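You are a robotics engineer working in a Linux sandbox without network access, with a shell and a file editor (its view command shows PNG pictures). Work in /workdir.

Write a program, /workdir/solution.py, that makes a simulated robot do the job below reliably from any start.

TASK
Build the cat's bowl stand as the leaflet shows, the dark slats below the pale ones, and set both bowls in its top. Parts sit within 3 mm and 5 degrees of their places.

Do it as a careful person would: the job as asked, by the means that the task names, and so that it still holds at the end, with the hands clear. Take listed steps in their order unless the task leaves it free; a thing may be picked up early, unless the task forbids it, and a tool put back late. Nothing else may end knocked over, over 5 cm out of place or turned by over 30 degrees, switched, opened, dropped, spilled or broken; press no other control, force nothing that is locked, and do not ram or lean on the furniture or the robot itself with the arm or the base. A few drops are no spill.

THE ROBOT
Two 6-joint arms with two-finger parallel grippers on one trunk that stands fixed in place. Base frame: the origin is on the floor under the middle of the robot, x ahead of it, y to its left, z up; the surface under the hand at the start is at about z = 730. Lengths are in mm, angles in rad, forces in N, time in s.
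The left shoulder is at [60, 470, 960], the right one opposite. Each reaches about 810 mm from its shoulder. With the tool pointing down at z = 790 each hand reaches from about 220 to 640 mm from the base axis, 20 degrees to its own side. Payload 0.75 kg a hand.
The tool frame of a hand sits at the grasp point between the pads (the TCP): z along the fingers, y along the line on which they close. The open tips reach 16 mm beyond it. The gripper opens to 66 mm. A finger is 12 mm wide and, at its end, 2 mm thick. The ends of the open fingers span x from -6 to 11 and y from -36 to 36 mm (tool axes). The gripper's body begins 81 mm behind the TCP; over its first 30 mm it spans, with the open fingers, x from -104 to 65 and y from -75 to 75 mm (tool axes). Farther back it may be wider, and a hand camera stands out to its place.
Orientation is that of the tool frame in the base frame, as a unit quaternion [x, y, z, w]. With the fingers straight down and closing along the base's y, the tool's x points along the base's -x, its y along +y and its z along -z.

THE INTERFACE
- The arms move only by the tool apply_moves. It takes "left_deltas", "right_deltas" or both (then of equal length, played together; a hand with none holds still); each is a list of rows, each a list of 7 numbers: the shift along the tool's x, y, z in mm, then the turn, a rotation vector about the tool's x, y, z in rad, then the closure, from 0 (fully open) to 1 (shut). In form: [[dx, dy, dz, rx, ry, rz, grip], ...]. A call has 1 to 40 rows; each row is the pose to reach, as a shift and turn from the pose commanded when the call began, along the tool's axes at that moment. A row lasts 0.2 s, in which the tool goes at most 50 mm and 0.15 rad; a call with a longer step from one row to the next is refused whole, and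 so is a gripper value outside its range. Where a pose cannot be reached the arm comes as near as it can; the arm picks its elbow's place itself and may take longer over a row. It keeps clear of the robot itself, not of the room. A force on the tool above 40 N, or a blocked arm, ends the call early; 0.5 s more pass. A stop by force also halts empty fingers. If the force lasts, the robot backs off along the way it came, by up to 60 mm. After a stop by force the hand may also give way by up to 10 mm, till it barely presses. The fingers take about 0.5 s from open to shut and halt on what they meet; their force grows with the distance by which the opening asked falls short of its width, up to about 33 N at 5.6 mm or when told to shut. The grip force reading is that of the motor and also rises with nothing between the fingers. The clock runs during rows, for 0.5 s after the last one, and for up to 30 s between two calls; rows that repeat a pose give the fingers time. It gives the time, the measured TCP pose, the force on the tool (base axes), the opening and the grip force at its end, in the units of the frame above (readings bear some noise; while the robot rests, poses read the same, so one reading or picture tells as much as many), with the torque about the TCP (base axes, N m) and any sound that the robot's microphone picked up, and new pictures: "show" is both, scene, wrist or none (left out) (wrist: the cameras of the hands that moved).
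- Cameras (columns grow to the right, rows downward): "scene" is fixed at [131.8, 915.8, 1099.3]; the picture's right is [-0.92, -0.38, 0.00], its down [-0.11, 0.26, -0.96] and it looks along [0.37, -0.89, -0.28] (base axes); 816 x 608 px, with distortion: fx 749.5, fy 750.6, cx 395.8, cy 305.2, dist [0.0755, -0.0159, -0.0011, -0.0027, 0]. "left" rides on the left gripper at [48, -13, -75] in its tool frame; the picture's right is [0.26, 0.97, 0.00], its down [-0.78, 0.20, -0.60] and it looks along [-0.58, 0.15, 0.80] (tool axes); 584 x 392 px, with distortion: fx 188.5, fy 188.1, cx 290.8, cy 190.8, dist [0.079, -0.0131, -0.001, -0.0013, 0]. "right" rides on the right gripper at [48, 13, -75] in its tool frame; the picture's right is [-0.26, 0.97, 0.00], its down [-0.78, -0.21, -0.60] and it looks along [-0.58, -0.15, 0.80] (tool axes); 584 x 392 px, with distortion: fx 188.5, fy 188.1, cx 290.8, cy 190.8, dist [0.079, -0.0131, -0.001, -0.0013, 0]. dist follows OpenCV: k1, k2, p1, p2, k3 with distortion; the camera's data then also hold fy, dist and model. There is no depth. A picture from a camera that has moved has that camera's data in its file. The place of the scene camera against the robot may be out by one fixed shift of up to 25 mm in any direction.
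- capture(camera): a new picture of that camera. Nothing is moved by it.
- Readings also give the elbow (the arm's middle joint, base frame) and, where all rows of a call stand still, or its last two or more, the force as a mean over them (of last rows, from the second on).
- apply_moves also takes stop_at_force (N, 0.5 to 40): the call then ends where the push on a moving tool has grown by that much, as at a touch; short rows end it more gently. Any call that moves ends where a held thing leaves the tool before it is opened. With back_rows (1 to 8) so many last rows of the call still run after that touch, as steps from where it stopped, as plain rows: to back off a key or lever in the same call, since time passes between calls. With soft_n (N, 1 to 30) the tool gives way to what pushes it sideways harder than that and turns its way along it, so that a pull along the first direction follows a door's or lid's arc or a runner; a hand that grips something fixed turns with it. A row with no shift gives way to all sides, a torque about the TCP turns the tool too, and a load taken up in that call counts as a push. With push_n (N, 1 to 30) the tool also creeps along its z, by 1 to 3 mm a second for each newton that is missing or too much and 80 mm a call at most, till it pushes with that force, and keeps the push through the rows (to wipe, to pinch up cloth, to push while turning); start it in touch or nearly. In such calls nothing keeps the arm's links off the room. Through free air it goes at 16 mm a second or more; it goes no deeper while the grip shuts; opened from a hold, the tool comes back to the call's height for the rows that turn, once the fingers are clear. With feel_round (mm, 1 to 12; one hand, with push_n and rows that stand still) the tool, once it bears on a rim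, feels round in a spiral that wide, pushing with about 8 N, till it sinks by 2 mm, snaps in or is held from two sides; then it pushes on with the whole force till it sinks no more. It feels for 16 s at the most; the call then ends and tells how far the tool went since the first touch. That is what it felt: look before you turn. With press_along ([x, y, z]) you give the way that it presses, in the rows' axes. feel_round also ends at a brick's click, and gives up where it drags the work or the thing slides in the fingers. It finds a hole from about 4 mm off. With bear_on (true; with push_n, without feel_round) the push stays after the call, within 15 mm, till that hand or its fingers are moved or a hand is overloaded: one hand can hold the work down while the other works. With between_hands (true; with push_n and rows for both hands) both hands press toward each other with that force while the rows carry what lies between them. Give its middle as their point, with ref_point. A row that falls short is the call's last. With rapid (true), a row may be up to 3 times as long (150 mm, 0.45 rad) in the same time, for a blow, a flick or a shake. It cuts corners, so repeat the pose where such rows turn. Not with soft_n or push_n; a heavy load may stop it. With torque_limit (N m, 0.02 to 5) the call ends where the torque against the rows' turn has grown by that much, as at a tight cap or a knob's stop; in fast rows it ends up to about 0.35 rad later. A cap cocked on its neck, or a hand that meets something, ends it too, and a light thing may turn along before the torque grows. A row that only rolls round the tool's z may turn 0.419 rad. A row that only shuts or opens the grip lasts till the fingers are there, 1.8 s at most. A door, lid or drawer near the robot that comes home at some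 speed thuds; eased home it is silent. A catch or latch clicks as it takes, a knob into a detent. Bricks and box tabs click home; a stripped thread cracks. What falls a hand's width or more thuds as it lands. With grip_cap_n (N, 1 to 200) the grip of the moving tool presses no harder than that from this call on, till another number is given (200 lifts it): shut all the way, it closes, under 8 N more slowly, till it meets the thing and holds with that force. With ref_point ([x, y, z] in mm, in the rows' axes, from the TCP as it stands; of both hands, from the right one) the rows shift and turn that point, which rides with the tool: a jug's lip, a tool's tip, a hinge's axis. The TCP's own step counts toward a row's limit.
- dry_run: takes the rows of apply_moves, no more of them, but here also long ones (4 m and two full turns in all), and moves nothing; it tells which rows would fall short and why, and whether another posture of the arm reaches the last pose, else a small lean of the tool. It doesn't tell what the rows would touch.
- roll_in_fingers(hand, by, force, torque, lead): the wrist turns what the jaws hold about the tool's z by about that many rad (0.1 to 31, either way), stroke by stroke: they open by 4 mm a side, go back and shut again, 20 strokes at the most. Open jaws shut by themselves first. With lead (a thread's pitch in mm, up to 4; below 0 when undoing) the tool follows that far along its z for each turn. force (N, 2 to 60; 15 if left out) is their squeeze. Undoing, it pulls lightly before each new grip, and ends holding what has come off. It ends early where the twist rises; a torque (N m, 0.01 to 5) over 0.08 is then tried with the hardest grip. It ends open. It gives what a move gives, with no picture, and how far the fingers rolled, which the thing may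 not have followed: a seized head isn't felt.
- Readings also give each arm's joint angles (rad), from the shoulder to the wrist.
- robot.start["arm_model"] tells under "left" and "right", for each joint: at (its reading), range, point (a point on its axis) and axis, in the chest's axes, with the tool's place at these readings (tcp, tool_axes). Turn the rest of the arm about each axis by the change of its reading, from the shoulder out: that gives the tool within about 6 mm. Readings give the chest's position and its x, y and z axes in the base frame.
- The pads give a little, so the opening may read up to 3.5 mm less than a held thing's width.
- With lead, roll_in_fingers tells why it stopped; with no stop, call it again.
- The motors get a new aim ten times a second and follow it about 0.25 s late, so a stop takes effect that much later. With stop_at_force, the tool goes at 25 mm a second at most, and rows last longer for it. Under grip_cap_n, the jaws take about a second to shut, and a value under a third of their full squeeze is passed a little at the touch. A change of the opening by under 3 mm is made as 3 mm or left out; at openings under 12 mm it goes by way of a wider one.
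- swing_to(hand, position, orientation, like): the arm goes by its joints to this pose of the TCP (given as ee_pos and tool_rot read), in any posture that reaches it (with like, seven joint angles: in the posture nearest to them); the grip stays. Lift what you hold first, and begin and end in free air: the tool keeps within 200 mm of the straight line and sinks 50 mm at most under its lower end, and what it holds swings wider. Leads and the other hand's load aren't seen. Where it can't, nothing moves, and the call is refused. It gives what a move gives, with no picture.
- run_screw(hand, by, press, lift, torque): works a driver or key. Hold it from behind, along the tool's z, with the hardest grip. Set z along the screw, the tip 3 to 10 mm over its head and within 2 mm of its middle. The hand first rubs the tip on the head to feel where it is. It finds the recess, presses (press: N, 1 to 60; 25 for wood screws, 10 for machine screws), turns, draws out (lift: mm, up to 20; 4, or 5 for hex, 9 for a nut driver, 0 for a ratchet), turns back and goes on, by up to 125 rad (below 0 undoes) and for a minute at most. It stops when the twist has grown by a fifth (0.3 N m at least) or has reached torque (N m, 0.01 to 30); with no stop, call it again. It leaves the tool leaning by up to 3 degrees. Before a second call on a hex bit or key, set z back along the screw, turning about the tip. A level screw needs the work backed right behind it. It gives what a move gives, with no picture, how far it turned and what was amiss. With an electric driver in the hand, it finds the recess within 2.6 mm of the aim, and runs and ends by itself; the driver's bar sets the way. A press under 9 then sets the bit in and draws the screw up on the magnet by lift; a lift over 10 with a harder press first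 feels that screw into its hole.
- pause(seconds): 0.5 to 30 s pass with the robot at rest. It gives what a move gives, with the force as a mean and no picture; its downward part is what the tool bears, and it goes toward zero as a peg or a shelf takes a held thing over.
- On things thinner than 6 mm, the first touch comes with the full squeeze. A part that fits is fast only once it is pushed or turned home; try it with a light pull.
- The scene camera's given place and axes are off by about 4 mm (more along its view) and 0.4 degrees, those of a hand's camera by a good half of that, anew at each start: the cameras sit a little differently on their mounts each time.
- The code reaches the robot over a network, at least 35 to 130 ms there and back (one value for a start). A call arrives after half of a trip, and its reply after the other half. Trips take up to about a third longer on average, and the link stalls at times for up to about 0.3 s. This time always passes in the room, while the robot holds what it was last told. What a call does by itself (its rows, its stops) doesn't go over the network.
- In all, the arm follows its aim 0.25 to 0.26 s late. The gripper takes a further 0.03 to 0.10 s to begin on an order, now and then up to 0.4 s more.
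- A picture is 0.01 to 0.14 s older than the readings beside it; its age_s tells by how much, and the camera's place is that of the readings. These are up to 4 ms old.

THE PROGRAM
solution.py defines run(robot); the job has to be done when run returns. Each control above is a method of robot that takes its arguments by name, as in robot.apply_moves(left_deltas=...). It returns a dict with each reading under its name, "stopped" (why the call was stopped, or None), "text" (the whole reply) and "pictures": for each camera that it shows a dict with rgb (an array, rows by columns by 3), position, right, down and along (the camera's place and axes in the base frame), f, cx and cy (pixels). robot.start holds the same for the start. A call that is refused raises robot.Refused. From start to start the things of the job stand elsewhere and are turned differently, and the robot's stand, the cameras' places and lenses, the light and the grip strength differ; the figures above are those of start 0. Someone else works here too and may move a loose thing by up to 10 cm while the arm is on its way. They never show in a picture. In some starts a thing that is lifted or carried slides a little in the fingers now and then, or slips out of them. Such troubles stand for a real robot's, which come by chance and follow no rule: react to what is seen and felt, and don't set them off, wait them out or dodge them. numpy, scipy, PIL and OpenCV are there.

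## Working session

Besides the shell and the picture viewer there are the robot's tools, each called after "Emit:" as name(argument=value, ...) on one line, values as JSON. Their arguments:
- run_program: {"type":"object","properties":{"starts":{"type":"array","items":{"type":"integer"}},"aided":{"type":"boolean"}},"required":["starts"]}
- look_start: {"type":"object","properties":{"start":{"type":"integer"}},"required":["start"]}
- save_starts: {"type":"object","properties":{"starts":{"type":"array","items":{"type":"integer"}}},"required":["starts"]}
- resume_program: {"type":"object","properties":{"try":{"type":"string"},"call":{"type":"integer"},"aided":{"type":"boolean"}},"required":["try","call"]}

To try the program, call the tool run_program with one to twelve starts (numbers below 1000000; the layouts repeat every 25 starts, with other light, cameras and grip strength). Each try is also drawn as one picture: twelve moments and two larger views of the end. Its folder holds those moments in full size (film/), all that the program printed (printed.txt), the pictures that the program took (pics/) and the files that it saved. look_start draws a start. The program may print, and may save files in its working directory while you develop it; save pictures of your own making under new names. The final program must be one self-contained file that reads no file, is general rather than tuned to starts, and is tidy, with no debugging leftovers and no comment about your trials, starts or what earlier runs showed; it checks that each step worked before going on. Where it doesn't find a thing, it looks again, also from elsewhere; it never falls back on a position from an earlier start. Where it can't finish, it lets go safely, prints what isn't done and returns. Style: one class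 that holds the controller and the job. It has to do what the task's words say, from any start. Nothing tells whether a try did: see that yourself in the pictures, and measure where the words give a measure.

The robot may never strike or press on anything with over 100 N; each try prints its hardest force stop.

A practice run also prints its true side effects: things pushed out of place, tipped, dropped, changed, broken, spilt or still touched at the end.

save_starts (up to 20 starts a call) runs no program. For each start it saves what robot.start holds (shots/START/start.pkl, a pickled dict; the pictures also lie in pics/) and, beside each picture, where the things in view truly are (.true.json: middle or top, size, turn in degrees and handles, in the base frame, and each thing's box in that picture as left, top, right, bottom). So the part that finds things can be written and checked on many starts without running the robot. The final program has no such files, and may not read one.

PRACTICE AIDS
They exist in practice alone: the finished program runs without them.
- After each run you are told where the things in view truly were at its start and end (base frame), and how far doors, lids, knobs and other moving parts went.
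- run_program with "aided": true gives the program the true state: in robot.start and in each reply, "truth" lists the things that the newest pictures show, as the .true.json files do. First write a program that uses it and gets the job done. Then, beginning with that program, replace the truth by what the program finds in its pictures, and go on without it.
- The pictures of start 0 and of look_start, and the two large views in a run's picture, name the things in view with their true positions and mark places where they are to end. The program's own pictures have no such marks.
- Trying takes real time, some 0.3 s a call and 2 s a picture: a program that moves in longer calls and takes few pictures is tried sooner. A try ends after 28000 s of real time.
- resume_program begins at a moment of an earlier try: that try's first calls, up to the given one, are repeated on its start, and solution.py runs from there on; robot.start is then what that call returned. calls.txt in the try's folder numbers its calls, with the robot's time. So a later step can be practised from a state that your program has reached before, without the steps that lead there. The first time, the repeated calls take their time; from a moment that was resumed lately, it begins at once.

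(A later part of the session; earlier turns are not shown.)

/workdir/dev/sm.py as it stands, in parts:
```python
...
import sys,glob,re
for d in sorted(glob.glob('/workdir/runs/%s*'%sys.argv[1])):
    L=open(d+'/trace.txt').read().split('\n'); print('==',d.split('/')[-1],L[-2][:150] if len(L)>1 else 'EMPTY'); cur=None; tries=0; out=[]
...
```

```bash
cd /workdir/runs; awk -F'[# ]' '$2>=745 && $2<=762' 015_start44/trace.txt | cut -c1-170; awk -F'[# ]' '$2>=528 && $2<=541' 015_start44/trace.txt | cut -c1-170; echo; awk -F'[# ]' '$2>=745 && $2<=762' 015_start35/trace.txt | cut -c1-170; echo;  awk -F'[# ]' '$2>=512 && $2<=527' 015_start38/trace.txt | cut -c1-170; cat ../dev/tr.py; cat ../dev/mont.py
```

```text
#749   look ls 0.79 n=[67  0] [0.5 -0.1 0.2|-0.0 0.3 0.1] goal [0.5 -0.1 0.2|-0.0 0.3 0.1]
#749 PICK top [527. 376. 768.] left [-1.  0. -2.] h-90/l32 cost 0.9 open 42 for top
#752   look ls 0.96 n=[270  71] [0.3 0.5 -0.2|-0.0 0.0 -0.0]
#754   low [0.9 0.4 0.6|0.3 -0.0 0.3] F2 
#755   down [-0.8 -0.4 0.1|-0.1 0.2 0.1] F2 
#756   shut 29.6
#758   watch l 0.88 n=[122] [0.1 0.0 -0.1|-0.0 0.0 -0.0]
#758 PUT top [562.  78. 836.] h0/l33
#759 TROUBLE the left hand was stopped: stopped in row 19 (left hand): the held thing left the tool; the commanded pose is now the measured one
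#760   shut 0.0
#760 FORGET top [563. 278. 913.] 0.88
#530   look rls 0.88 n=[67 23 38] [0.3 0.1 -0.2|-0.1 -0.3 -0.1] goal [0.3 -0.0 -0.1|-0.1 -0.3 -0.1]
#530 PICK pale slat [ 514. -156.  758.] right [ -0. -70.   1.] h0/l5 cost 10.8 open 21 for rack
#534   look rs 0.86 n=[ 74 117] [0.0 -0.4 0.1|-1.3 0.3 0.1]
#536   low [-1.9 -1.7 -2.1|-0.4 0.2 0.0] F1 
#537   down [-0.2 -0.2 0.2|-0.1 0.1 0.1] F0 
#538   shut 6.9
#539 TROUBLE the right hand was stopped: stopped in row 5 (right hand): the held thing left the tool; the commanded pose is now the measured one
#540   shut 0.0
#540 FORGET pale slat [ 512. -158.  795.] 0.86

#749   look rs 0.90 n=[122  56] [-0.3 0.1 0.1|0.3 -0.5 0.1] goal [-0.3 0.1 0.1|0.3 -0.5 0.1]
#749 PICK bowl [433. 128. 797.] left [ 0. 47. -8.] h-15/l0 cost 2.8 open 22 for left bowl
#753   look ls 0.91 n=[127  60] [0.4 2.8 0.1|-0.9 0.1 0.1]
#755   low [-0.6 0.7 0.1|0.2 0.3 0.3] F0 
#756   down [0.4 0.3 0.9|-0.2 0.1 0.2] F2 
#757   shut 6.7
#759   GUESS merit was 21.2 [2.0 0.3 -2.6|3.4 -4.2 3.4]
#759   watch l 0.93 n=[112] [-2.9 3.0 0.4|-1.9 -1.6 -3.7]
#759 PUT left bowl [583. 120. 846.] h-5/l1
#760 TROUBLE the left hand was stopped: stopped in row 6 (left hand): the held thing left the tool; the commanded pose is now the measured one
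#761   shut 0.0
#761 FORGET bowl [436. 132. 906.] 0.93

#515   look rs 0.92 n=[121  36] [0.2 -1.8 -0.2|0.2 -0.5 0.0] goal [0.2 -1.7 -0.1|0.2 -0.5 0.0]
#515 PICK bowl [ 602. -332.  783.] right [  0. -47.  -8.] h0/l0 cost 8.9 open 22 for rack
#518   look rs 0.95 n=[127   7] [1.2 -2.3 -1.5|1.1 0.2 -0.1]
#520   low [-1.2 -0.1 -1.1|-0.0 0.3 -0.2] F2 
#521   down [-0.0 0.3 0.5|-0.1 -0.0 -0.3] F1 
#522   shut 7.7
#524   GUESS merit was 30.8 [1.0 -0.3 -3.8|-4.1 -0.7 -1.6]
#524   watch r 0.93 n=[117] [-0.1 -4.2 4.2|4.3 -0.5 0.4]
#524 PUT rack [425.  17. 797.] h0/l0
#525 TROUBLE the right hand was stopped: stopped in row 6 (right hand): the held thing left the tool; the commanded pose is now the measured one
#526   shut 0.0
#526 FORGET bowl [ 603. -332.  896.] 0.93
"""tr.py RUN_startS from to key: truth of things whose name has key, per capture"""
import sys
from rig import *
L=read_log('/workdir/runs/'+sys.argv[1]); last=None
for i in range(int(sys.argv[2]),min(int(sys.argv[3]),len(L))):
    nm,k,r=L[i]
    if isinstance(r,str): print(i,nm,r); continue
    if nm=='capture':
        t=[(t['centre'],t['yaw'],t.get('tilt')) for t in r.get('truth',[]) if sys.argv[4] in t['name']]
        print(i,k['camera'][0],' '.join('(%d %d %d y%d t%s)'%(*c,y,ti) for c,y,ti in t))
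    elif len(sys.argv)>5:
        h=sys.argv[5]; print(i,'   mv',len(k.get(h+'_deltas',[])),r[h+'_ee_pos'],'open',r[h+'_opening'],'gf',r[h+'_grip_force'],'F',r[h+'_wrist_force'],'t',r['time'],r['stopped'] or '',[x for x in r['text'].split('\n') if 'sound' in x or 'reach' in x or 'heard' in x])
import sys
from PIL import Image, ImageDraw
def mont(files, out, cols=3, scale=1.0):
    ims=[Image.open(f).convert('RGB') for f in files]
    w=int(max(i.width for i in ims)*scale); h=int(max(i.height for i in ims)*scale)
    M=Image.new('RGB',(cols*w,((len(ims)+cols-1)//cols)*h))
    for k,(im,f) in enumerate(zip(ims,files)):
        im=im.resize((int(im.width*scale),int(im.height*scale)),Image.LANCZOS)
        ImageDraw.Draw(im).text((4,4),f.split('/')[-1],fill=(255,0,0))
        M.paste(im,((k%cols)*w,(k//cols)*h))
    M.save(out)
if __name__=='__main__':
    mont(sys.argv[4:],sys.argv[1],int(sys.argv[2]),float(sys.argv[3]))
```

```bash
cd /workdir/dev; python mont.py ../v/a.png 2 1.0 ../runs/015_start44/film/11_2252s.png ../runs/015_start35/film/11_*.png; python tr.py 015_start44 755 800 top left | cut -c1-250 | head -24; python tr.py 015_start35 756 800 bowl left | cut -c1-250 | head -16; python tr.py 015_start38 521 560 bowl right | cut -c1-250 | head -8
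```

```text
755    mv 7 [516.0, 358.7, 773.9] open 41.6 gf 0.2 F [-2.9, -0.7, 2.2] t 1556.8  []
756    mv 1 [516.9, 358.9, 773.9] open 29.6 gf 27.9 F [-6.1, 1.0, 2.1] t 1557.8  []
757    mv 5 [516.0, 360.8, 810.1] open 29.6 gf 28.3 F [2.4, -0.3, -5.2] t 1559.3  []
758 l (519 362 804 y0 t1)
759    mv 37 [558.1, 262.5, 919.9] open 0.0 gf 21.7 F [1.3, -0.2, 0.2] t 1564.8 stopped in row 19 (left hand): the held thing left the tool; the commanded pose is now the measured one []
760    mv 1 [558.0, 262.5, 919.9] open 0.0 gf 21.9 F [1.3, -0.1, 1.4] t 1565.6  []
761    mv 1 [558.0, 262.9, 919.3] open 0.0 gf 22.0 F [5.3, -1.2, 1.1] t 1566.3  []
762    mv 1 [557.9, 262.9, 919.2] open 30.0 gf 0.0 F [4.3, -1.1, 0.6] t 1567.3  []
763    mv 6 [560.2, 265.3, 969.2] open 30.0 gf 0.0 F [-2.7, 0.3, -1.7] t 1569.1  []
764    mv 1 [560.3, 265.3, 969.4] open 65.9 gf 0.2 F [1.6, -0.7, -0.8] t 1570.1  []
765    mv 3 [560.3, 265.3, 969.6] open 65.9 gf 0.0 F [2.0, -0.1, -0.9] t 1571.3  []
766    mv 0 [559.4, 265.5, 966.3] open 65.9 gf 0.0 F [7.0, -3.2, 0.5] t 1572.0  []
767    mv 9 [512.8, 139.0, 1015.6] open 65.9 gf 0.2 F [0.7, 0.1, -1.2] t 1574.4  []
768 l (524 313 800 y22 t22)
769    mv 17 [596.6, 232.8, 912.9] open 65.9 gf 0.1 F [-4.8, 0.3, 0.8] t 1578.5  []
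770 l (524 313 800 y22 t22)
771    mv 18 [434.8, 143.1, 936.9] open 65.9 gf 0.1 F [5.1, -3.5, 0.3] t 1582.8  []
772 l (524 313 800 y22 t22)
773    mv 9 [354.9, 166.4, 938.2] open 65.9 gf 0.0 F [3.4, -4.3, 0.4] t 1585.3  []
774 l (524 313 800 y22 t22)
775    mv 12 [392.9, 345.5, 936.5] open 65.9 gf 0.1 F [3.6, -2.0, -0.8] t 1588.5  []
776 l (524 313 800 y22 t22)
777    mv 9 [502.1, 324.8, 935.8] open 65.9 gf 0.0 F [-4.7, 0.7, -0.5] t 1590.9  []
778 l (524 313 800 y22 t22)
756    mv 7 [429.3, 188.5, 799.9] open 21.8 gf 0.1 F [-2.4, 1.6, 1.7] t 1249.2  []
757    mv 1 [429.7, 186.6, 800.1] open 6.7 gf 29.1 F [-3.1, 1.7, 3.6] t 1250.2  []
758    mv 5 [428.0, 187.2, 837.8] open 6.4 gf 28.4 F [0.8, -1.1, -2.9] t 1251.8  []
759 l (560 -2 828 y-91 t0) (412 138 816 y-71 t2) (595 62 745 y-90 t0) (766 62 875 y-90 t0)
760    mv 16 [428.0, 187.5, 909.6] open 0.0 gf 22.5 F [0.7, 0.0, -1.8] t 1254.1 stopped in row 6 (left hand): the held thing left the tool; the commanded pose is now the measured one []
761    mv 1 [428.0, 187.6, 909.7] open 0.0 gf 23.0 F [0.3, 0.2, 0.1] t 1255.0  []
762    mv 1 [428.0, 187.6, 909.7] open 0.0 gf 22.6 F [-0.4, 0.0, 0.6] t 1255.8  []
763    mv 1 [428.0, 187.5, 909.7] open 30.1 gf 0.0 F [-0.1, 0.2, 0.3] t 1256.9  []
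764    mv 6 [434.9, 216.5, 952.2] open 30.1 gf 0.0 F [1.9, -0.8, -2.5] t 1258.7  []
765    mv 1 [434.7, 216.2, 953.2] open 65.9 gf 0.2 F [0.5, -0.9, -2.3] t 1259.7  []
766    mv 3 [434.8, 216.2, 953.7] open 65.9 gf 0.0 F [1.3, -0.4, -1.4] t 1261.0  []
767    mv 0 [434.9, 216.2, 953.9] open 65.9 gf 0.1 F [-0.3, 0.4, 0.7] t 1261.8  []
768    mv 12 [514.7, 144.1, 1011.6] open 65.9 gf 0.1 F [-1.8, 2.0, 0.4] t 1264.9  []
769 l (560 -2 828 y-91 t0) (423 172 779 y-69 t0) (595 62 745 y-90 t0) (766 62 875 y-90 t0)
770    mv 17 [603.1, 233.6, 913.5] open 65.9 gf 0.1 F [-5.1, 0.9, -0.6] t 1269.1  []
771 l (560 -2 828 y-91 t0) (423 172 779 y-69 t0) (595 62 745 y-90 t0) (766 62 875 y-90 t0)
521    mv 7 [596.7, -378.2, 788.0] open 22.4 gf 0.0 F [0.8, -0.2, 1.3] t 880.3  []
522    mv 1 [597.2, -376.3, 787.7] open 7.7 gf 33.4 F [2.6, -0.7, 3.8] t 881.3  []
523    mv 5 [596.3, -374.4, 826.9] open 6.9 gf 33.3 F [-0.1, -1.7, -3.4] t 882.9  []
524 r (563 -4 828 y-68 t0) (590 -322 799 y-90 t4) (790 -450 828 y-90 t0)
525    mv 30 [595.1, -374.5, 906.4] open 0.0 gf 23.6 F [1.2, -0.4, -2.7] t 885.5 stopped in row 6 (right hand): the held thing left the tool; the commanded pose is now the measured one []
526    mv 1 [595.0, -374.5, 906.5] open 0.0 gf 23.8 F [0.1, -0.9, 0.6] t 886.3  []
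527    mv 1 [595.0, -374.5, 906.5] open 0.0 gf 23.5 F [-0.2, 0.0, -0.1] t 887.1  []
528    mv 1 [595.0, -374.5, 906.5] open 30.1 gf 0.2 F [-0.1, -0.6, -0.5] t 888.1  []
```

View /workdir/v/a.png

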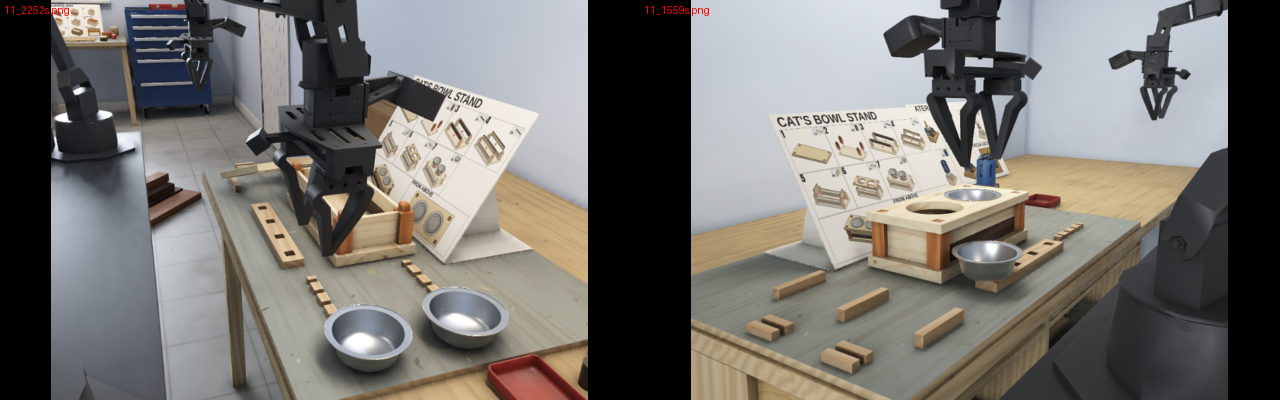

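```bash
cd /workdir/runs; t(){ awk -F'[# ]' -v a=$2 -v b=$3 '$2>=a && $2<=b' 015_start$1/trace.txt | cut -c1-165; echo; }; t 35 88 132; t 36 68 100; t 40 92 125
```

```text
#90   look rs 0.82 n=[62 94] [-0.5 0.1 -0.2|0.5 0.1 0.4] goal [-0.5 0.1 -0.2|0.5 0.1 0.4]
#90 PICK leg [432.  20. 790.] right [0. 0. 7.] h0/l44 cost 1.2 open 41 for far right leg
#93   look rs 0.88 n=[152  93] [-0.0 0.2 0.2|-0.4 -0.3 0.2]
#95   low [-0.1 -1.5 -0.6|-0.2 0.2 -0.1] F1 
#96   down [0.7 0.1 -0.8|-0.1 0.1 -0.1] F2 
#97   shut 27.2
#99   watch r 0.84 n=[144] [-0.6 -0.1 0.2|0.5 0.2 -0.4]
#99 PUT far right leg [641. -86. 797.] h0/l45
#102   watch rs 0.83 n=[144  56] [-0.1 0.0 0.0|-0.1 0.7 0.1] goal [0.7 1.8 39.2|0.1 0.6 0.2]
#103   low [0.4 -0.6 -0.2|-0.0 0.0 -0.2] F1 h 20.7..20.8
#104   watch r 0.83 n=[144] [-0.2 -0.0 0.1|0.0 -0.3 0.0] goal [0.4 -0.8 20.8|-0.0 -0.2 -0.3]
#105   down [0.6 0.8 5.9|-0.4 -0.6 0.3] F7 h 12.7..13.2
#107   watch rs 0.86 n=[147  56] [0.2 -0.0 -0.2|0.1 -0.3 -0.2] goal [0.3 0.9 13.1|-0.6 -0.9 0.5]
#110   watch rs 0.82 n=[143  55] [0.2 0.1 -0.3|-0.2 0.3 0.0] goal [2.1 2.7 40.4|-0.2 -0.9 0.7]
#111   low [-0.8 -0.5 -1.1|0.0 0.0 0.0] F1 h 19.9..19.9
#112   watch r 0.82 n=[144] [-0.2 -0.1 0.3|0.2 -0.2 0.1] goal [-0.3 -0.6 19.9|-0.1 -0.2 -0.2]
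#113   down [1.0 0.2 5.9|0.0 -0.4 0.2] F6 h 12.8..13.1
#115   watch rs 0.84 n=[146  57] [0.0 0.0 -0.1|-0.2 0.3 -0.1] goal [0.7 0.4 13.0|0.0 -0.1 0.5]
#118   watch rs 0.82 n=[145  56] [0.0 -0.0 -0.0|0.0 1.1 0.2] goal [1.5 1.0 38.2|0.3 0.8 0.6]
#119   low [-0.1 0.0 -0.7|-0.4 0.0 -0.1] F1 h 20.2..20.4
#120   watch r 0.81 n=[145] [-0.2 -0.0 0.2|0.2 -0.5 0.0] goal [0.2 1.2 20.3|-0.5 -0.5 -0.2]
#121   down [0.7 2.2 8.3|0.3 -0.7 0.1] F8 h 15.1..15.6
#123   watch rs 0.84 n=[142  53] [0.1 0.0 -0.1|-0.3 0.5 -0.1] goal [0.9 3.4 15.4|0.4 -0.2 0.4]
#126   watch rs 0.81 n=[150  56] [0.0 0.0 -0.1|-0.2 0.3 -0.0] goal [2.1 3.0 37.6|0.5 0.2 0.7]
#127   low [-0.8 -0.6 -1.3|0.1 0.3 -0.0] F2 h 19.6..19.8
#128   watch r 0.81 n=[149] [-0.1 0.0 0.1|0.1 0.3 0.1] goal [-0.8 -1.8 19.5|0.2 0.7 -0.2]
#129   down [0.4 1.6 5.9|0.0 -0.4 0.2] F7 h 12.8..13.0
#131   watch rs 0.84 n=[148  56] [0.0 -0.0 -0.2|-0.1 0.1 -0.2] goal [0.2 0.5 13.0|-0.0 -0.3 0.4]
#132 TROUBLE the far right leg does not go in

#70   look rs 0.83 n=[111  56] [0.0 -0.0 -0.1|-0.2 -0.2 -0.1]
#72   low [-0.1 0.4 0.1|0.1 0.0 -0.1] F2 
#73   down [2.7 2.5 3.7|0.3 -0.5 0.0] F1 
#74   shut 26.8
#76   watch r 0.89 n=[164] [0.1 0.2 0.4|0.0 -0.1 -0.3]
#76 PUT far right leg [626. -91. 797.] h0/l51
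#80   watch rs 0.79 n=[168  53] [0.9 0.0 -0.2|-0.1 0.8 0.1] goal [-1.8 0.7 36.9|0.2 0.8 0.1]
#81   low [0.7 -0.5 2.3|0.1 -0.4 -0.2] F1 h 23.2..23.5
#82   watch r 0.80 n=[162] [-0.9 -0.1 0.8|0.1 -0.4 -0.1] goal [1.9 -0.9 23.6|-0.0 -0.7 -0.4]
#83   down [2.1 0.8 5.8|-0.0 -0.3 0.1] F6 h 12.8..12.9
#85   watch rs 0.82 n=[167  53] [0.3 0.0 -0.4|0.0 0.1 0.1] goal [0.7 0.8 13.0|0.2 -0.2 0.1]
#88   watch rs 0.79 n=[166  53] [0.1 0.0 0.0|-0.1 0.8 -0.0] goal [0.7 1.7 34.6|-0.2 0.6 0.7]
#89   low [0.8 0.0 2.3|-0.1 -0.2 -0.0] F1 h 23.3..23.4
#90   watch r 0.80 n=[164] [-0.6 -0.1 0.5|0.0 -0.3 -0.1] goal [1.7 -0.2 23.7|-0.2 -0.4 -0.1]
#91   down [2.7 3.1 8.4|0.5 -0.4 0.0] F3 h 15.2..15.7
#93   watch rs 0.82 n=[165  54] [0.4 0.1 -0.4|0.1 -0.1 0.2] goal [1.9 3.5 15.5|0.7 -0.7 0.0]
#96   watch rs 0.79 n=[168  57] [0.0 -0.0 0.0|0.2 0.4 0.2] goal [3.7 4.8 38.0|0.8 -0.5 -0.3]
#97   low [1.2 0.7 1.9|0.0 -0.3 0.0] F2 h 22.8..23.0
#98   watch r 0.79 n=[163] [-0.4 0.0 0.4|-0.3 -0.3 -0.3] goal [1.8 2.1 23.2|-0.0 -0.5 0.3]
#99   down [2.0 3.2 8.4|0.6 -0.6 0.1] F3 h 15.2..15.8

#92   look ls 0.73 n=[164   0] [0.2 0.0 0.3|0.0 -0.4 0.1] goal [0.2 0.0 0.3|0.0 -0.4 0.1]
#92 PICK leg [333. -17. 789.] right [0. 0. 7.] h73/l14 cost 0.2 open 41 for near right leg
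#96   look rs 0.82 n=[86 45] [0.7 0.3 -0.6|0.3 -0.3 -0.2]
#98   low [0.7 -0.4 1.2|-0.0 -0.3 0.1] F2 
#99   down [-1.2 -0.9 -2.4|-0.5 0.3 0.0] F2 
#100   shut 27.1
#102   watch r 0.67 n=[89] [-0.3 -0.3 -0.8|-0.1 0.4 -0.0]
#102 PUT near right leg [480. -81. 797.] h90/l14
#105   watch rs 0.75 n=[83 30] [-0.0 0.0 0.1|0.2 0.2 0.1] goal [-1.0 -0.8 36.6|-0.6 0.1 0.0]
#106   low [-1.6 -0.2 -2.5|-0.2 0.4 0.0] F1 h 18.3..18.6
#107   watch r 0.64 n=[90] [0.0 0.1 0.1|-0.2 0.2 -0.0] goal [-2.2 -0.3 18.5|-0.4 0.6 0.0]
#108   down [0.7 0.7 5.9|0.3 -0.0 -0.1] F11 h 12.8..13.0
#110   watch rs 0.70 n=[91 29] [-0.0 -0.1 -0.0|-0.0 0.1 0.1] goal [0.9 1.1 12.6|0.1 -0.1 -0.2]
#113   watch rs 0.72 n=[90 30] [0.1 -0.0 -0.4|0.0 0.0 -0.0] goal [0.8 0.4 36.0|0.1 -0.1 -0.3]
#114   low [0.1 0.7 1.5|0.2 -0.0 0.1] F2 h 22.4..22.5
#115   watch r 0.64 n=[90] [-0.1 0.1 0.3|-0.2 0.2 0.0] goal [-0.4 0.8 22.3|0.0 0.2 0.1]
#116   down [0.6 0.2 4.7|0.5 -0.1 -0.3] F13 h 11.6..11.8
#118   watch rs 0.69 n=[84 24] [-0.0 -0.0 -0.1|0.0 0.1 0.1] goal [0.4 0.6 11.9|0.3 -0.1 -0.3]
#121   watch rs 0.71 n=[91 30] [0.1 -0.1 -0.2|0.0 0.2 -0.0] goal [1.2 0.4 35.6|-0.0 -0.1 -0.4]
#122   low [0.2 -0.3 -1.3|0.1 -0.1 0.0] F0 h 19.7..19.8
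#123   watch r 0.67 n=[87] [-0.1 0.1 0.2|-0.2 0.2 -0.0] goal [1.4 0.1 20.3|-0.0 0.0 0.1]
#124   down [-0.5 0.6 5.6|-0.0 0.2 -0.0] F9 h 12.5..12.6
```

```bash
cd /workdir/runs; t(){ awk -F'[# ]' -v a=$2 -v b=$3 '$2>=a && $2<=b' 015_start$1/trace.txt | cut -c1-165; echo; }; t 35 326 365; t 35 385 396; t 41 195 209; t 45 234 261; t 44 387 433
```

```text
#326   watch l 0.86 n=[38] [-0.6 -0.0 0.5|-0.3 0.5 0.6]
#326 PUT far dark slat [643.  54. 781.] h-90/l40
#331   watch lrs 0.95 n=[ 38 145  58] [-0.8 0.2 -0.6|-0.2 -0.4 -0.0] goal [2.2 3.3 85.5|-0.3 0.2 0.5]
#332   low [0.0 -0.2 -0.4|0.2 0.0 -0.0] F1 h 68.9..69.7
#334   watch lr 0.95 n=[ 28 136] [-0.1 0.0 -0.2|0.0 -0.0 -0.0] goal [-0.2 -0.2 69.2|0.1 0.1 0.0]
#335   down [0.5 0.2 1.5|-0.1 -0.2 -0.2] F1 h 57.4..57.9
#338   watch lrs 0.89 n=[ 14 121  53] [-0.9 -0.4 -0.9|0.2 -0.7 0.2] goal [-0.3 0.3 59.0|-0.9 -0.1 -0.4]
#342   watch lrs 0.95 n=[ 38 148  60] [-0.2 -0.0 -0.1|-0.1 -0.1 0.0] goal [-0.5 0.3 88.1|-1.0 0.2 -0.4]
#343   low [-0.4 0.2 -0.3|-0.1 0.1 -0.0] F1 h 69.6..70.1
#345   watch lr 0.96 n=[ 28 136] [0.4 0.2 0.4|-0.1 0.2 -0.1] goal [-0.3 0.1 68.9|0.1 0.1 0.2]
#346   down [0.1 -0.5 2.7|-0.1 -0.3 -0.5] F3 h 58.6..59.0
#349   watch lrs 0.90 n=[ 16 127  55] [-1.5 0.0 -1.3|0.1 -1.1 -0.0] goal [-0.7 -0.9 60.9|-1.3 -0.2 -0.5]
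#353   watch lrs 0.97 n=[ 37 151  61] [-1.0 -0.0 -1.6|-0.1 -1.2 0.0] goal [-1.5 -0.7 92.0|-2.6 -0.3 -0.8]
#354   low [0.4 0.1 0.0|0.2 -0.1 -0.2] F1 h 69.4..70.1
#356   watch lr 0.95 n=[ 30 138] [0.2 0.1 -0.2|0.0 -0.1 -0.0] goal [1.8 0.0 69.7|-0.0 0.0 0.0]
#357   down [2.1 -2.2 8.1|-0.5 -0.5 0.4] F7 h 63.7..65.9
#360   watch lrs 0.94 n=[ 23 134  55] [-0.2 0.2 0.5|-0.1 0.4 -0.1] goal [3.8 -1.8 64.3|-0.1 -0.4 0.6]
#364   watch lrs 0.95 n=[ 37 155  52] [0.4 0.0 0.1|-0.1 0.2 -0.0] goal [4.9 -3.0 91.1|-0.1 -0.5 0.6]
#365   low [0.7 0.5 -0.1|-0.1 -0.1 -0.0] F1 h 69.8..70.2

#386   low [1.2 0.4 1.3|0.1 -0.2 -0.2] F2 
#387   down [-0.2 0.8 0.0|0.1 -0.0 0.1] F1 
#388   shut 7.0
#390   watch r 0.83 n=[44] [0.1 -0.1 -0.2|0.1 -0.3 0.1]
#390 PUT near dark slat [523.  55. 781.] h89/l14
#395   watch rls 0.90 n=[ 45 142  61] [0.4 -0.1 0.3|0.0 0.1 0.0] goal [-2.9 -3.1 84.9|-0.0 0.2 0.0]
#395 TROUBLE the near dark slat is out of reach with this grasp
#396   shut 7.0
#396 SETDOWN dark slat

#198   look rs 0.89 n=[122   9] [-0.1 -0.0 0.0|0.1 -0.0 -0.1]
#200   low [0.2 0.3 0.6|0.1 0.1 -0.0] F2 
#201   down [-0.1 -0.0 0.3|0.1 0.3 0.3] F6 
#202   shut 6.6
#204   watch r 0.79 n=[67] [-0.3 -0.0 -0.4|-0.2 -0.3 -0.0]
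#204 PUT near dark slat [514.  66. 781.] h90/l15
#209   watch rls 0.93 n=[ 67 140  34] [-0.2 -0.1 -0.0|0.2 -0.2 -0.0] goal [0.0 -1.7 85.6|0.0 -0.1 -0.4]
#209 TROUBLE the near dark slat is out of reach with this grasp

#234   watch l 0.88 n=[42] [0.1 -0.2 -0.1|-0.3 0.1 0.5]
#234 PUT far dark slat [659.  36. 781.] h-89/l40
#239   watch lrs 0.95 n=[ 43 140  31] [0.4 0.9 -0.3|-0.6 0.3 -0.2] goal [-3.5 0.1 82.1|0.3 0.3 0.2]
#240   low [-2.0 -1.8 -2.0|-0.1 -0.1 -0.2] F1 h 67.9..68.5
#242   watch lr 0.93 n=[ 33 133] [-0.1 -0.5 -0.2|0.3 -0.2 0.1] goal [-3.0 -1.8 68.3|-0.3 0.1 -0.5]
#243   down [-0.4 -4.1 7.9|-0.8 0.0 0.1] F9 h 63.3..67.1
#246   watch lrs 0.90 n=[ 28 129  26] [0.8 -0.3 0.7|0.1 1.0 0.0] goal [-0.8 -2.7 64.2|0.0 0.1 0.3]
#250   watch lrs 0.96 n=[ 42 147  22] [0.3 0.4 0.4|-0.3 0.3 -0.1] goal [0.4 -2.8 86.9|0.3 0.3 0.1]
#251   low [-1.2 -2.4 -3.2|-0.0 0.4 -0.3] F1 h 66.8..66.9
#253   watch lr 0.92 n=[ 32 132] [0.1 -0.2 -0.2|0.1 -0.2 0.1] goal [-2.4 -2.6 66.8|-0.2 0.5 -0.5]
#254   down [-0.4 -0.8 -0.4|-0.2 0.1 -0.1] F2 h 55.5..56.4
#257   watch lrs 0.88 n=[ 15 115  23] [-2.0 0.3 -1.9|-0.1 -1.6 -0.1] goal [0.1 -1.3 58.6|-1.8 0.1 0.1]
#261   watch lrs 0.97 n=[ 43 147  23] [-0.1 -0.1 -0.5|-0.0 -0.2 0.1] goal [-1.5 -1.2 89.5|-2.2 0.3 -0.0]
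#261 TROUBLE the far dark slat is out of reach with this grasp

#387   watch l 0.88 n=[47] [-0.3 0.1 0.3|-0.2 0.3 0.1]
#387 PUT far dark slat [622.  76. 780.] h-90/l45
#392   watch lrs 0.92 n=[ 47 146  39] [-0.1 -0.1 -0.6|-0.1 -0.2 0.2] goal [-2.0 1.9 82.7|-0.3 0.3 0.1]
#393   low [-1.8 0.2 -3.8|0.2 0.4 0.1] F1 h 65.5..66.4
#395   watch lr 0.93 n=[ 30 131] [0.6 0.2 0.5|-0.0 0.1 -0.0] goal [-1.7 0.3 64.6|0.3 0.4 0.1]
#396   down [-1.3 -1.7 1.5|-0.4 0.7 0.0] F4 h 57.1..59.3
#399   GUESS merit was -30.6 [-0.4 0.8 -8.3|6.7 -0.7 -0.1]
#399   watch lrs 0.93 n=[ 22 113  47] [6.2 -0.0 5.5|-0.0 6.7 -0.1] goal [-1.6 -1.2 49.9|6.3 0.6 0.1]
#403   watch lrs 0.90 n=[ 40 154  38] [0.8 0.2 0.3|-0.1 0.8 -0.0] goal [0.1 0.2 98.6|6.8 0.5 0.4]
#404   low [-1.4 1.1 -3.2|0.3 0.3 -0.1] F1 h 65.8..67.1
#406   watch lr 0.93 n=[ 19 134] [-0.3 0.0 0.2|0.1 -0.2 -0.0] goal [-1.7 0.4 66.3|0.1 0.3 -0.2]
#407   down [0.5 -1.9 8.2|-0.8 0.3 0.0] F9 h 63.5..67.1
#410   watch lrs 0.93 n=[ 15 132  48] [0.7 -0.2 1.4|0.2 1.1 0.0] goal [-0.4 -2.0 63.7|0.1 0.5 0.0]
#414   GUESS merit was -16.0 [-0.1 0.7 -5.7|4.5 -0.8 0.1]
#414   watch lrs 0.92 n=[ 29 150  41] [6.6 0.2 4.0|-0.2 6.0 -0.1] goal [0.1 -2.1 78.3|5.8 0.4 -0.2]
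#415   low [0.1 0.2 -2.1|0.0 -0.0 -0.2] F1 h 67.9..67.9
#417   watch lr 0.93 n=[  8 138] [0.1 -0.1 0.1|0.1 -0.0 0.1] goal [0.8 -0.3 68.1|0.0 -0.0 -0.4]
#418   down [2.4 -1.7 8.3|-0.9 -0.5 0.1] F6 h 63.6..67.7
#421   watch lrs 0.93 n=[  2 135  47] [0.7 -0.5 1.1|0.3 0.9 0.1] goal [3.1 -1.6 64.3|-0.0 -0.5 -0.0]
#425   watch lrs 0.89 n=[ 29 154  38] [0.3 0.1 -0.3|-0.0 0.1 -0.0] goal [4.1 -2.4 88.8|-0.3 -0.6 -0.1]
#426   low [0.1 -0.4 2.1|-0.0 -0.3 -0.1] F1 h 72.0..72.1
#428   watch lr 0.91 n=[ 15 141] [-0.0 0.3 -0.2|-0.2 -0.1 -0.1] goal [-0.9 -0.8 72.4|-0.1 -0.3 -0.0]
#429   down [1.2 -2.2 8.0|-0.9 0.0 -0.2] F5 h 63.4..67.3
#432   watch lrs 0.89 n=[  8 133  48] [2.5 0.1 2.2|-0.1 1.9 0.0] goal [-0.6 -2.3 61.5|1.1 -0.1 0.1]
#433 TROUBLE the far dark slat does not go in
```

```bash
cd /workdir/dev; cat > lowstat.py <<'EOF'
"""lowstat.py RUN: errors of free lowering moves, and results of entering moves"""
import sys,glob,re,numpy as np
np.set_printoptions(precision=2,suppress=True,linewidth=200)
num=lambda s:[float(x) for x in re.findall(r'-?\d+\.?\d*',s)]
A={}; E={}
for d in sorted(sum([glob.glob('/workdir/runs/%s*'%a) for a in sys.argv[1:]],[])):
    cur=None; own=[]; prev=None; state=0
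    for l in open(d+'/trace.txt'):
        w=l.split()
        if len(w)<2: continue
        if w[1] in('PUT','PICK','SETDOWN'): cur=w[1]+' '+re.sub('(left|right) ','',' '.join(w[2:]).split('[')[0].strip()) if w[1]=='PUT' else w[1]; state=0
        if w[1]=='low': g=num(l[l.index('['):l.index(']')]); own.append(g); A.setdefault(cur,[]).append(g); state=1; hl=num(l[l.index(' h '):].replace('..',' '))[0] if ' h ' in l else 0
        elif w[1]=='watch' and state==1 and 'goal' in l: pre=num(l[l.index('goal'):])[:6]; state=2
        elif w[1]=='down' and state==2: g=num(l[l.index('['):l.index(']')]); E.setdefault(cur,[]).append(pre+g); state=0
    if own: own=np.array(own); print(d[-11:],len(own),'rms',np.sqrt((own**2).mean(0)))
for k,v in A.items(): v=np.array(v); print('%-22s %3d mean %s rms %s'%(k,len(v),v.mean(0)[:3],np.sqrt((v**2).mean(0))[:3]))
for k,v in E.items():
    v=np.array(v); bad=v[:,8]>3.5; print('%-22s %3d caught %2d  pre-offset ok %.2f bad %.2f   ok rms %s'%(k,len(v),bad.sum(),np.hypot(*v[~bad,:2].T).mean(),np.hypot(*v[bad,:2].T).mean() if bad.any() else 0,np.sqrt((v[~bad,6:9]**2).mean(0))))
EOF
python lowstat.py 013 2>&1 | tail -14;  python lowstat.py 015
```

```text
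PUT near pale slat      14 mean [-0.61 -0.11 -1.  ] rms [0.85 0.47 1.9 ]
PUT end panel           13 mean [ 0.1   0.2  -0.61] rms [0.8  0.64 1.1 ]
PUT top                  5 mean [-0.06  0.76 -1.56] rms [0.67 0.92 1.77]
PUT bowl                10 mean [ 0.09  0.11 -0.01] rms [0.7  0.69 1.13]
PUT far leg             27 caught 10  pre-offset ok 0.80 bad 1.49   ok rms [0.35 0.33 0.96]
PUT near leg            15 caught  2  pre-offset ok 0.80 bad 1.08   ok rms [0.28 0.37 0.71]
PUT far dark slat        7 caught  0  pre-offset ok 1.79 bad 0.00   ok rms [1.04 0.61 5.55]
PUT near dark slat       9 caught  1  pre-offset ok 1.54 bad 2.52   ok rms [0.47 0.65 1.35]
PUT far pale slat       12 caught  1  pre-offset ok 1.38 bad 1.21   ok rms [0.82 0.67 1.85]
PUT near pale slat      14 caught  3  pre-offset ok 1.14 bad 2.36   ok rms [0.5  0.95 1.67]
PUT end panel           13 caught  2  pre-offset ok 0.95 bad 1.25   ok rms [0.52 0.48 1.26]
PUT top                  5 caught  0  pre-offset ok 1.07 bad 0.00   ok rms [0.33 0.33 1.29]
PUT bowl                10 caught  0  pre-offset ok 1.10 bad 0.00   ok rms [0.7  0.52 0.7 ]
PUT rack                 4 caught  0  pre-offset ok 0.88 bad 0.00   ok rms [0.27 0.58 0.81]
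015_start34 30 rms [0.91 0.69 1.38 0.23 0.21 0.15]
015_start35 54 rms [0.8  0.72 1.27 0.21 0.23 0.16]
015_start36 49 rms [0.7  0.87 1.35 0.16 0.2  0.19]
015_start37 39 rms [1.15 0.91 1.68 0.19 0.24 0.2 ]
015_start38 39 rms [0.57 0.54 0.97 0.18 0.17 0.18]
015_start39 30 rms [0.61 0.96 0.81 0.17 0.14 0.23]
015_start40 37 rms [0.78 0.77 1.41 0.19 0.18 0.18]
015_start41 33 rms [0.7  0.62 1.56 0.19 0.22 0.15]
015_start43 18 rms [0.82 0.58 1.23 0.25 0.18 0.15]
015_start44 38 rms [1.11 1.11 1.74 0.23 0.31 0.2 ]
015_start45 40 rms [1.1  1.01 1.62 0.2  0.27 0.17]
PICK                   182 mean [ 0.11 -0.03  0.1 ] rms [0.91 0.87 1.15]
PUT far leg             48 mean [0.21 0.   0.72] rms [0.81 0.85 1.57]
PUT near leg            29 mean [-0.13  0.1  -0.07] rms [0.6  0.65 0.97]
PUT far dark slat       22 mean [-0.43  0.23 -1.31] rms [1.09 0.92 2.28]
PUT near dark slat      11 mean [-0.26  0.02 -0.24] rms [0.78 0.76 1.5 ]
PUT far pale slat       16 mean [0.19 0.12 0.21] rms [0.78 0.58 1.62]
PUT near pale slat      11 mean [-0.27 -0.32 -1.03] rms [0.67 0.81 1.6 ]
PUT end panel           22 mean [ 0.13  0.13 -0.02] rms [0.57 0.63 1.22]
PUT top                 10 mean [-0.68  0.35 -1.62] rms [0.76 0.81 1.91]
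PUT bowl                17 mean [ 0.38 -0.17  0.21] rms [0.84 0.94 2.18]
PUT rack                39 mean [-0.19 -0.12 -0.25] rms [0.99 0.86 1.19]
PUT far leg             48 caught 26  pre-offset ok 1.26 bad 1.38   ok rms [0.32 0.48 1.14]
PUT near leg            29 caught  7  pre-offset ok 1.05 bad 1.19   ok rms [0.41 0.33 0.87]
PUT far dark slat       22 caught  6  pre-offset ok 1.45 bad 1.64   ok rms [0.85 0.91 2.01]
PUT near dark slat      11 caught  0  pre-offset ok 0.92 bad 0.00   ok rms [0.42 0.62 0.97]
PUT far pale slat       16 caught  0  pre-offset ok 1.00 bad 0.00   ok rms [0.57 0.75 1.44]
PUT near pale slat      11 caught  0  pre-offset ok 1.15 bad 0.00   ok rms [0.6  0.5  1.13]
PUT end panel           22 caught  1  pre-offset ok 0.92 bad 0.95   ok rms [0.68 0.68 1.6 ]
PUT top                 10 caught  0  pre-offset ok 1.03 bad 0.00   ok rms [0.51 0.29 1.25]
PUT bowl                17 caught  0  pre-offset ok 1.22 bad 0.00   ok rms [0.73 0.54 1.44]
PUT rack                 4 caught  1  pre-offset ok 1.64 bad 3.80   ok rms [0.63 0.73 1.29]
```

```bash
cd /workdir/dev; cat > t34.py <<'EOF'
import sys,glob,re,numpy as np
num=lambda s:[float(x) for x in re.findall(r'-?\d+\.?\d*',s)]
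for d in sorted(glob.glob('/workdir/runs/015*')+glob.glob('/workdir/runs/013*')):
    cur=''; state=0; out=[]
    for l in open(d+'/trace.txt'):
        w=l.split()
        if len(w)<2: continue
        if w[1] in('PUT','PICK','SETDOWN'): cur=l if w[1]=='PUT' and 'leg' in l else ''; state=0; out+=[' |'+w[2][0]+w[3][0]+w[-1].split('/')[1]]*bool(cur)
        if not cur: continue
        if w[1]=='low': state=1
        elif w[1]=='down' and state==1: g=num(l[l.index('['):l.index(']')]); F=num(l[l.index(' F'):])[0]; h=num(l[l.index(' h '):].replace('..',' '))[0]; state=2
        elif w[1]=='watch' and state==2:
            p=num(l[l.index('goal'):])[:6]; state=0
            out.append('ok%.0f'%h if h<10.5 else '[%.1f F%d %.1f,%.1f y%.1f]'%(h,F,p[0],p[1],p[5]))
    print(d[-11:],' '.join(out))
EOF
python t34.py
```

```text
Traceback (most recent call last):
  File "/workdir/dev/t34.py", line 8, in <module>
    if w[1] in('PUT','PICK','SETDOWN'): cur=l if w[1]=='PUT' and 'leg' in l else ''; state=0; out+=[' |'+w[2][0]+w[3][0]+w[-1].split('/')[1]]*bool(cur)
                                                                                                                         ~~~~~~~~~~~~~~~~^^^
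IndexError: list index out of range
```

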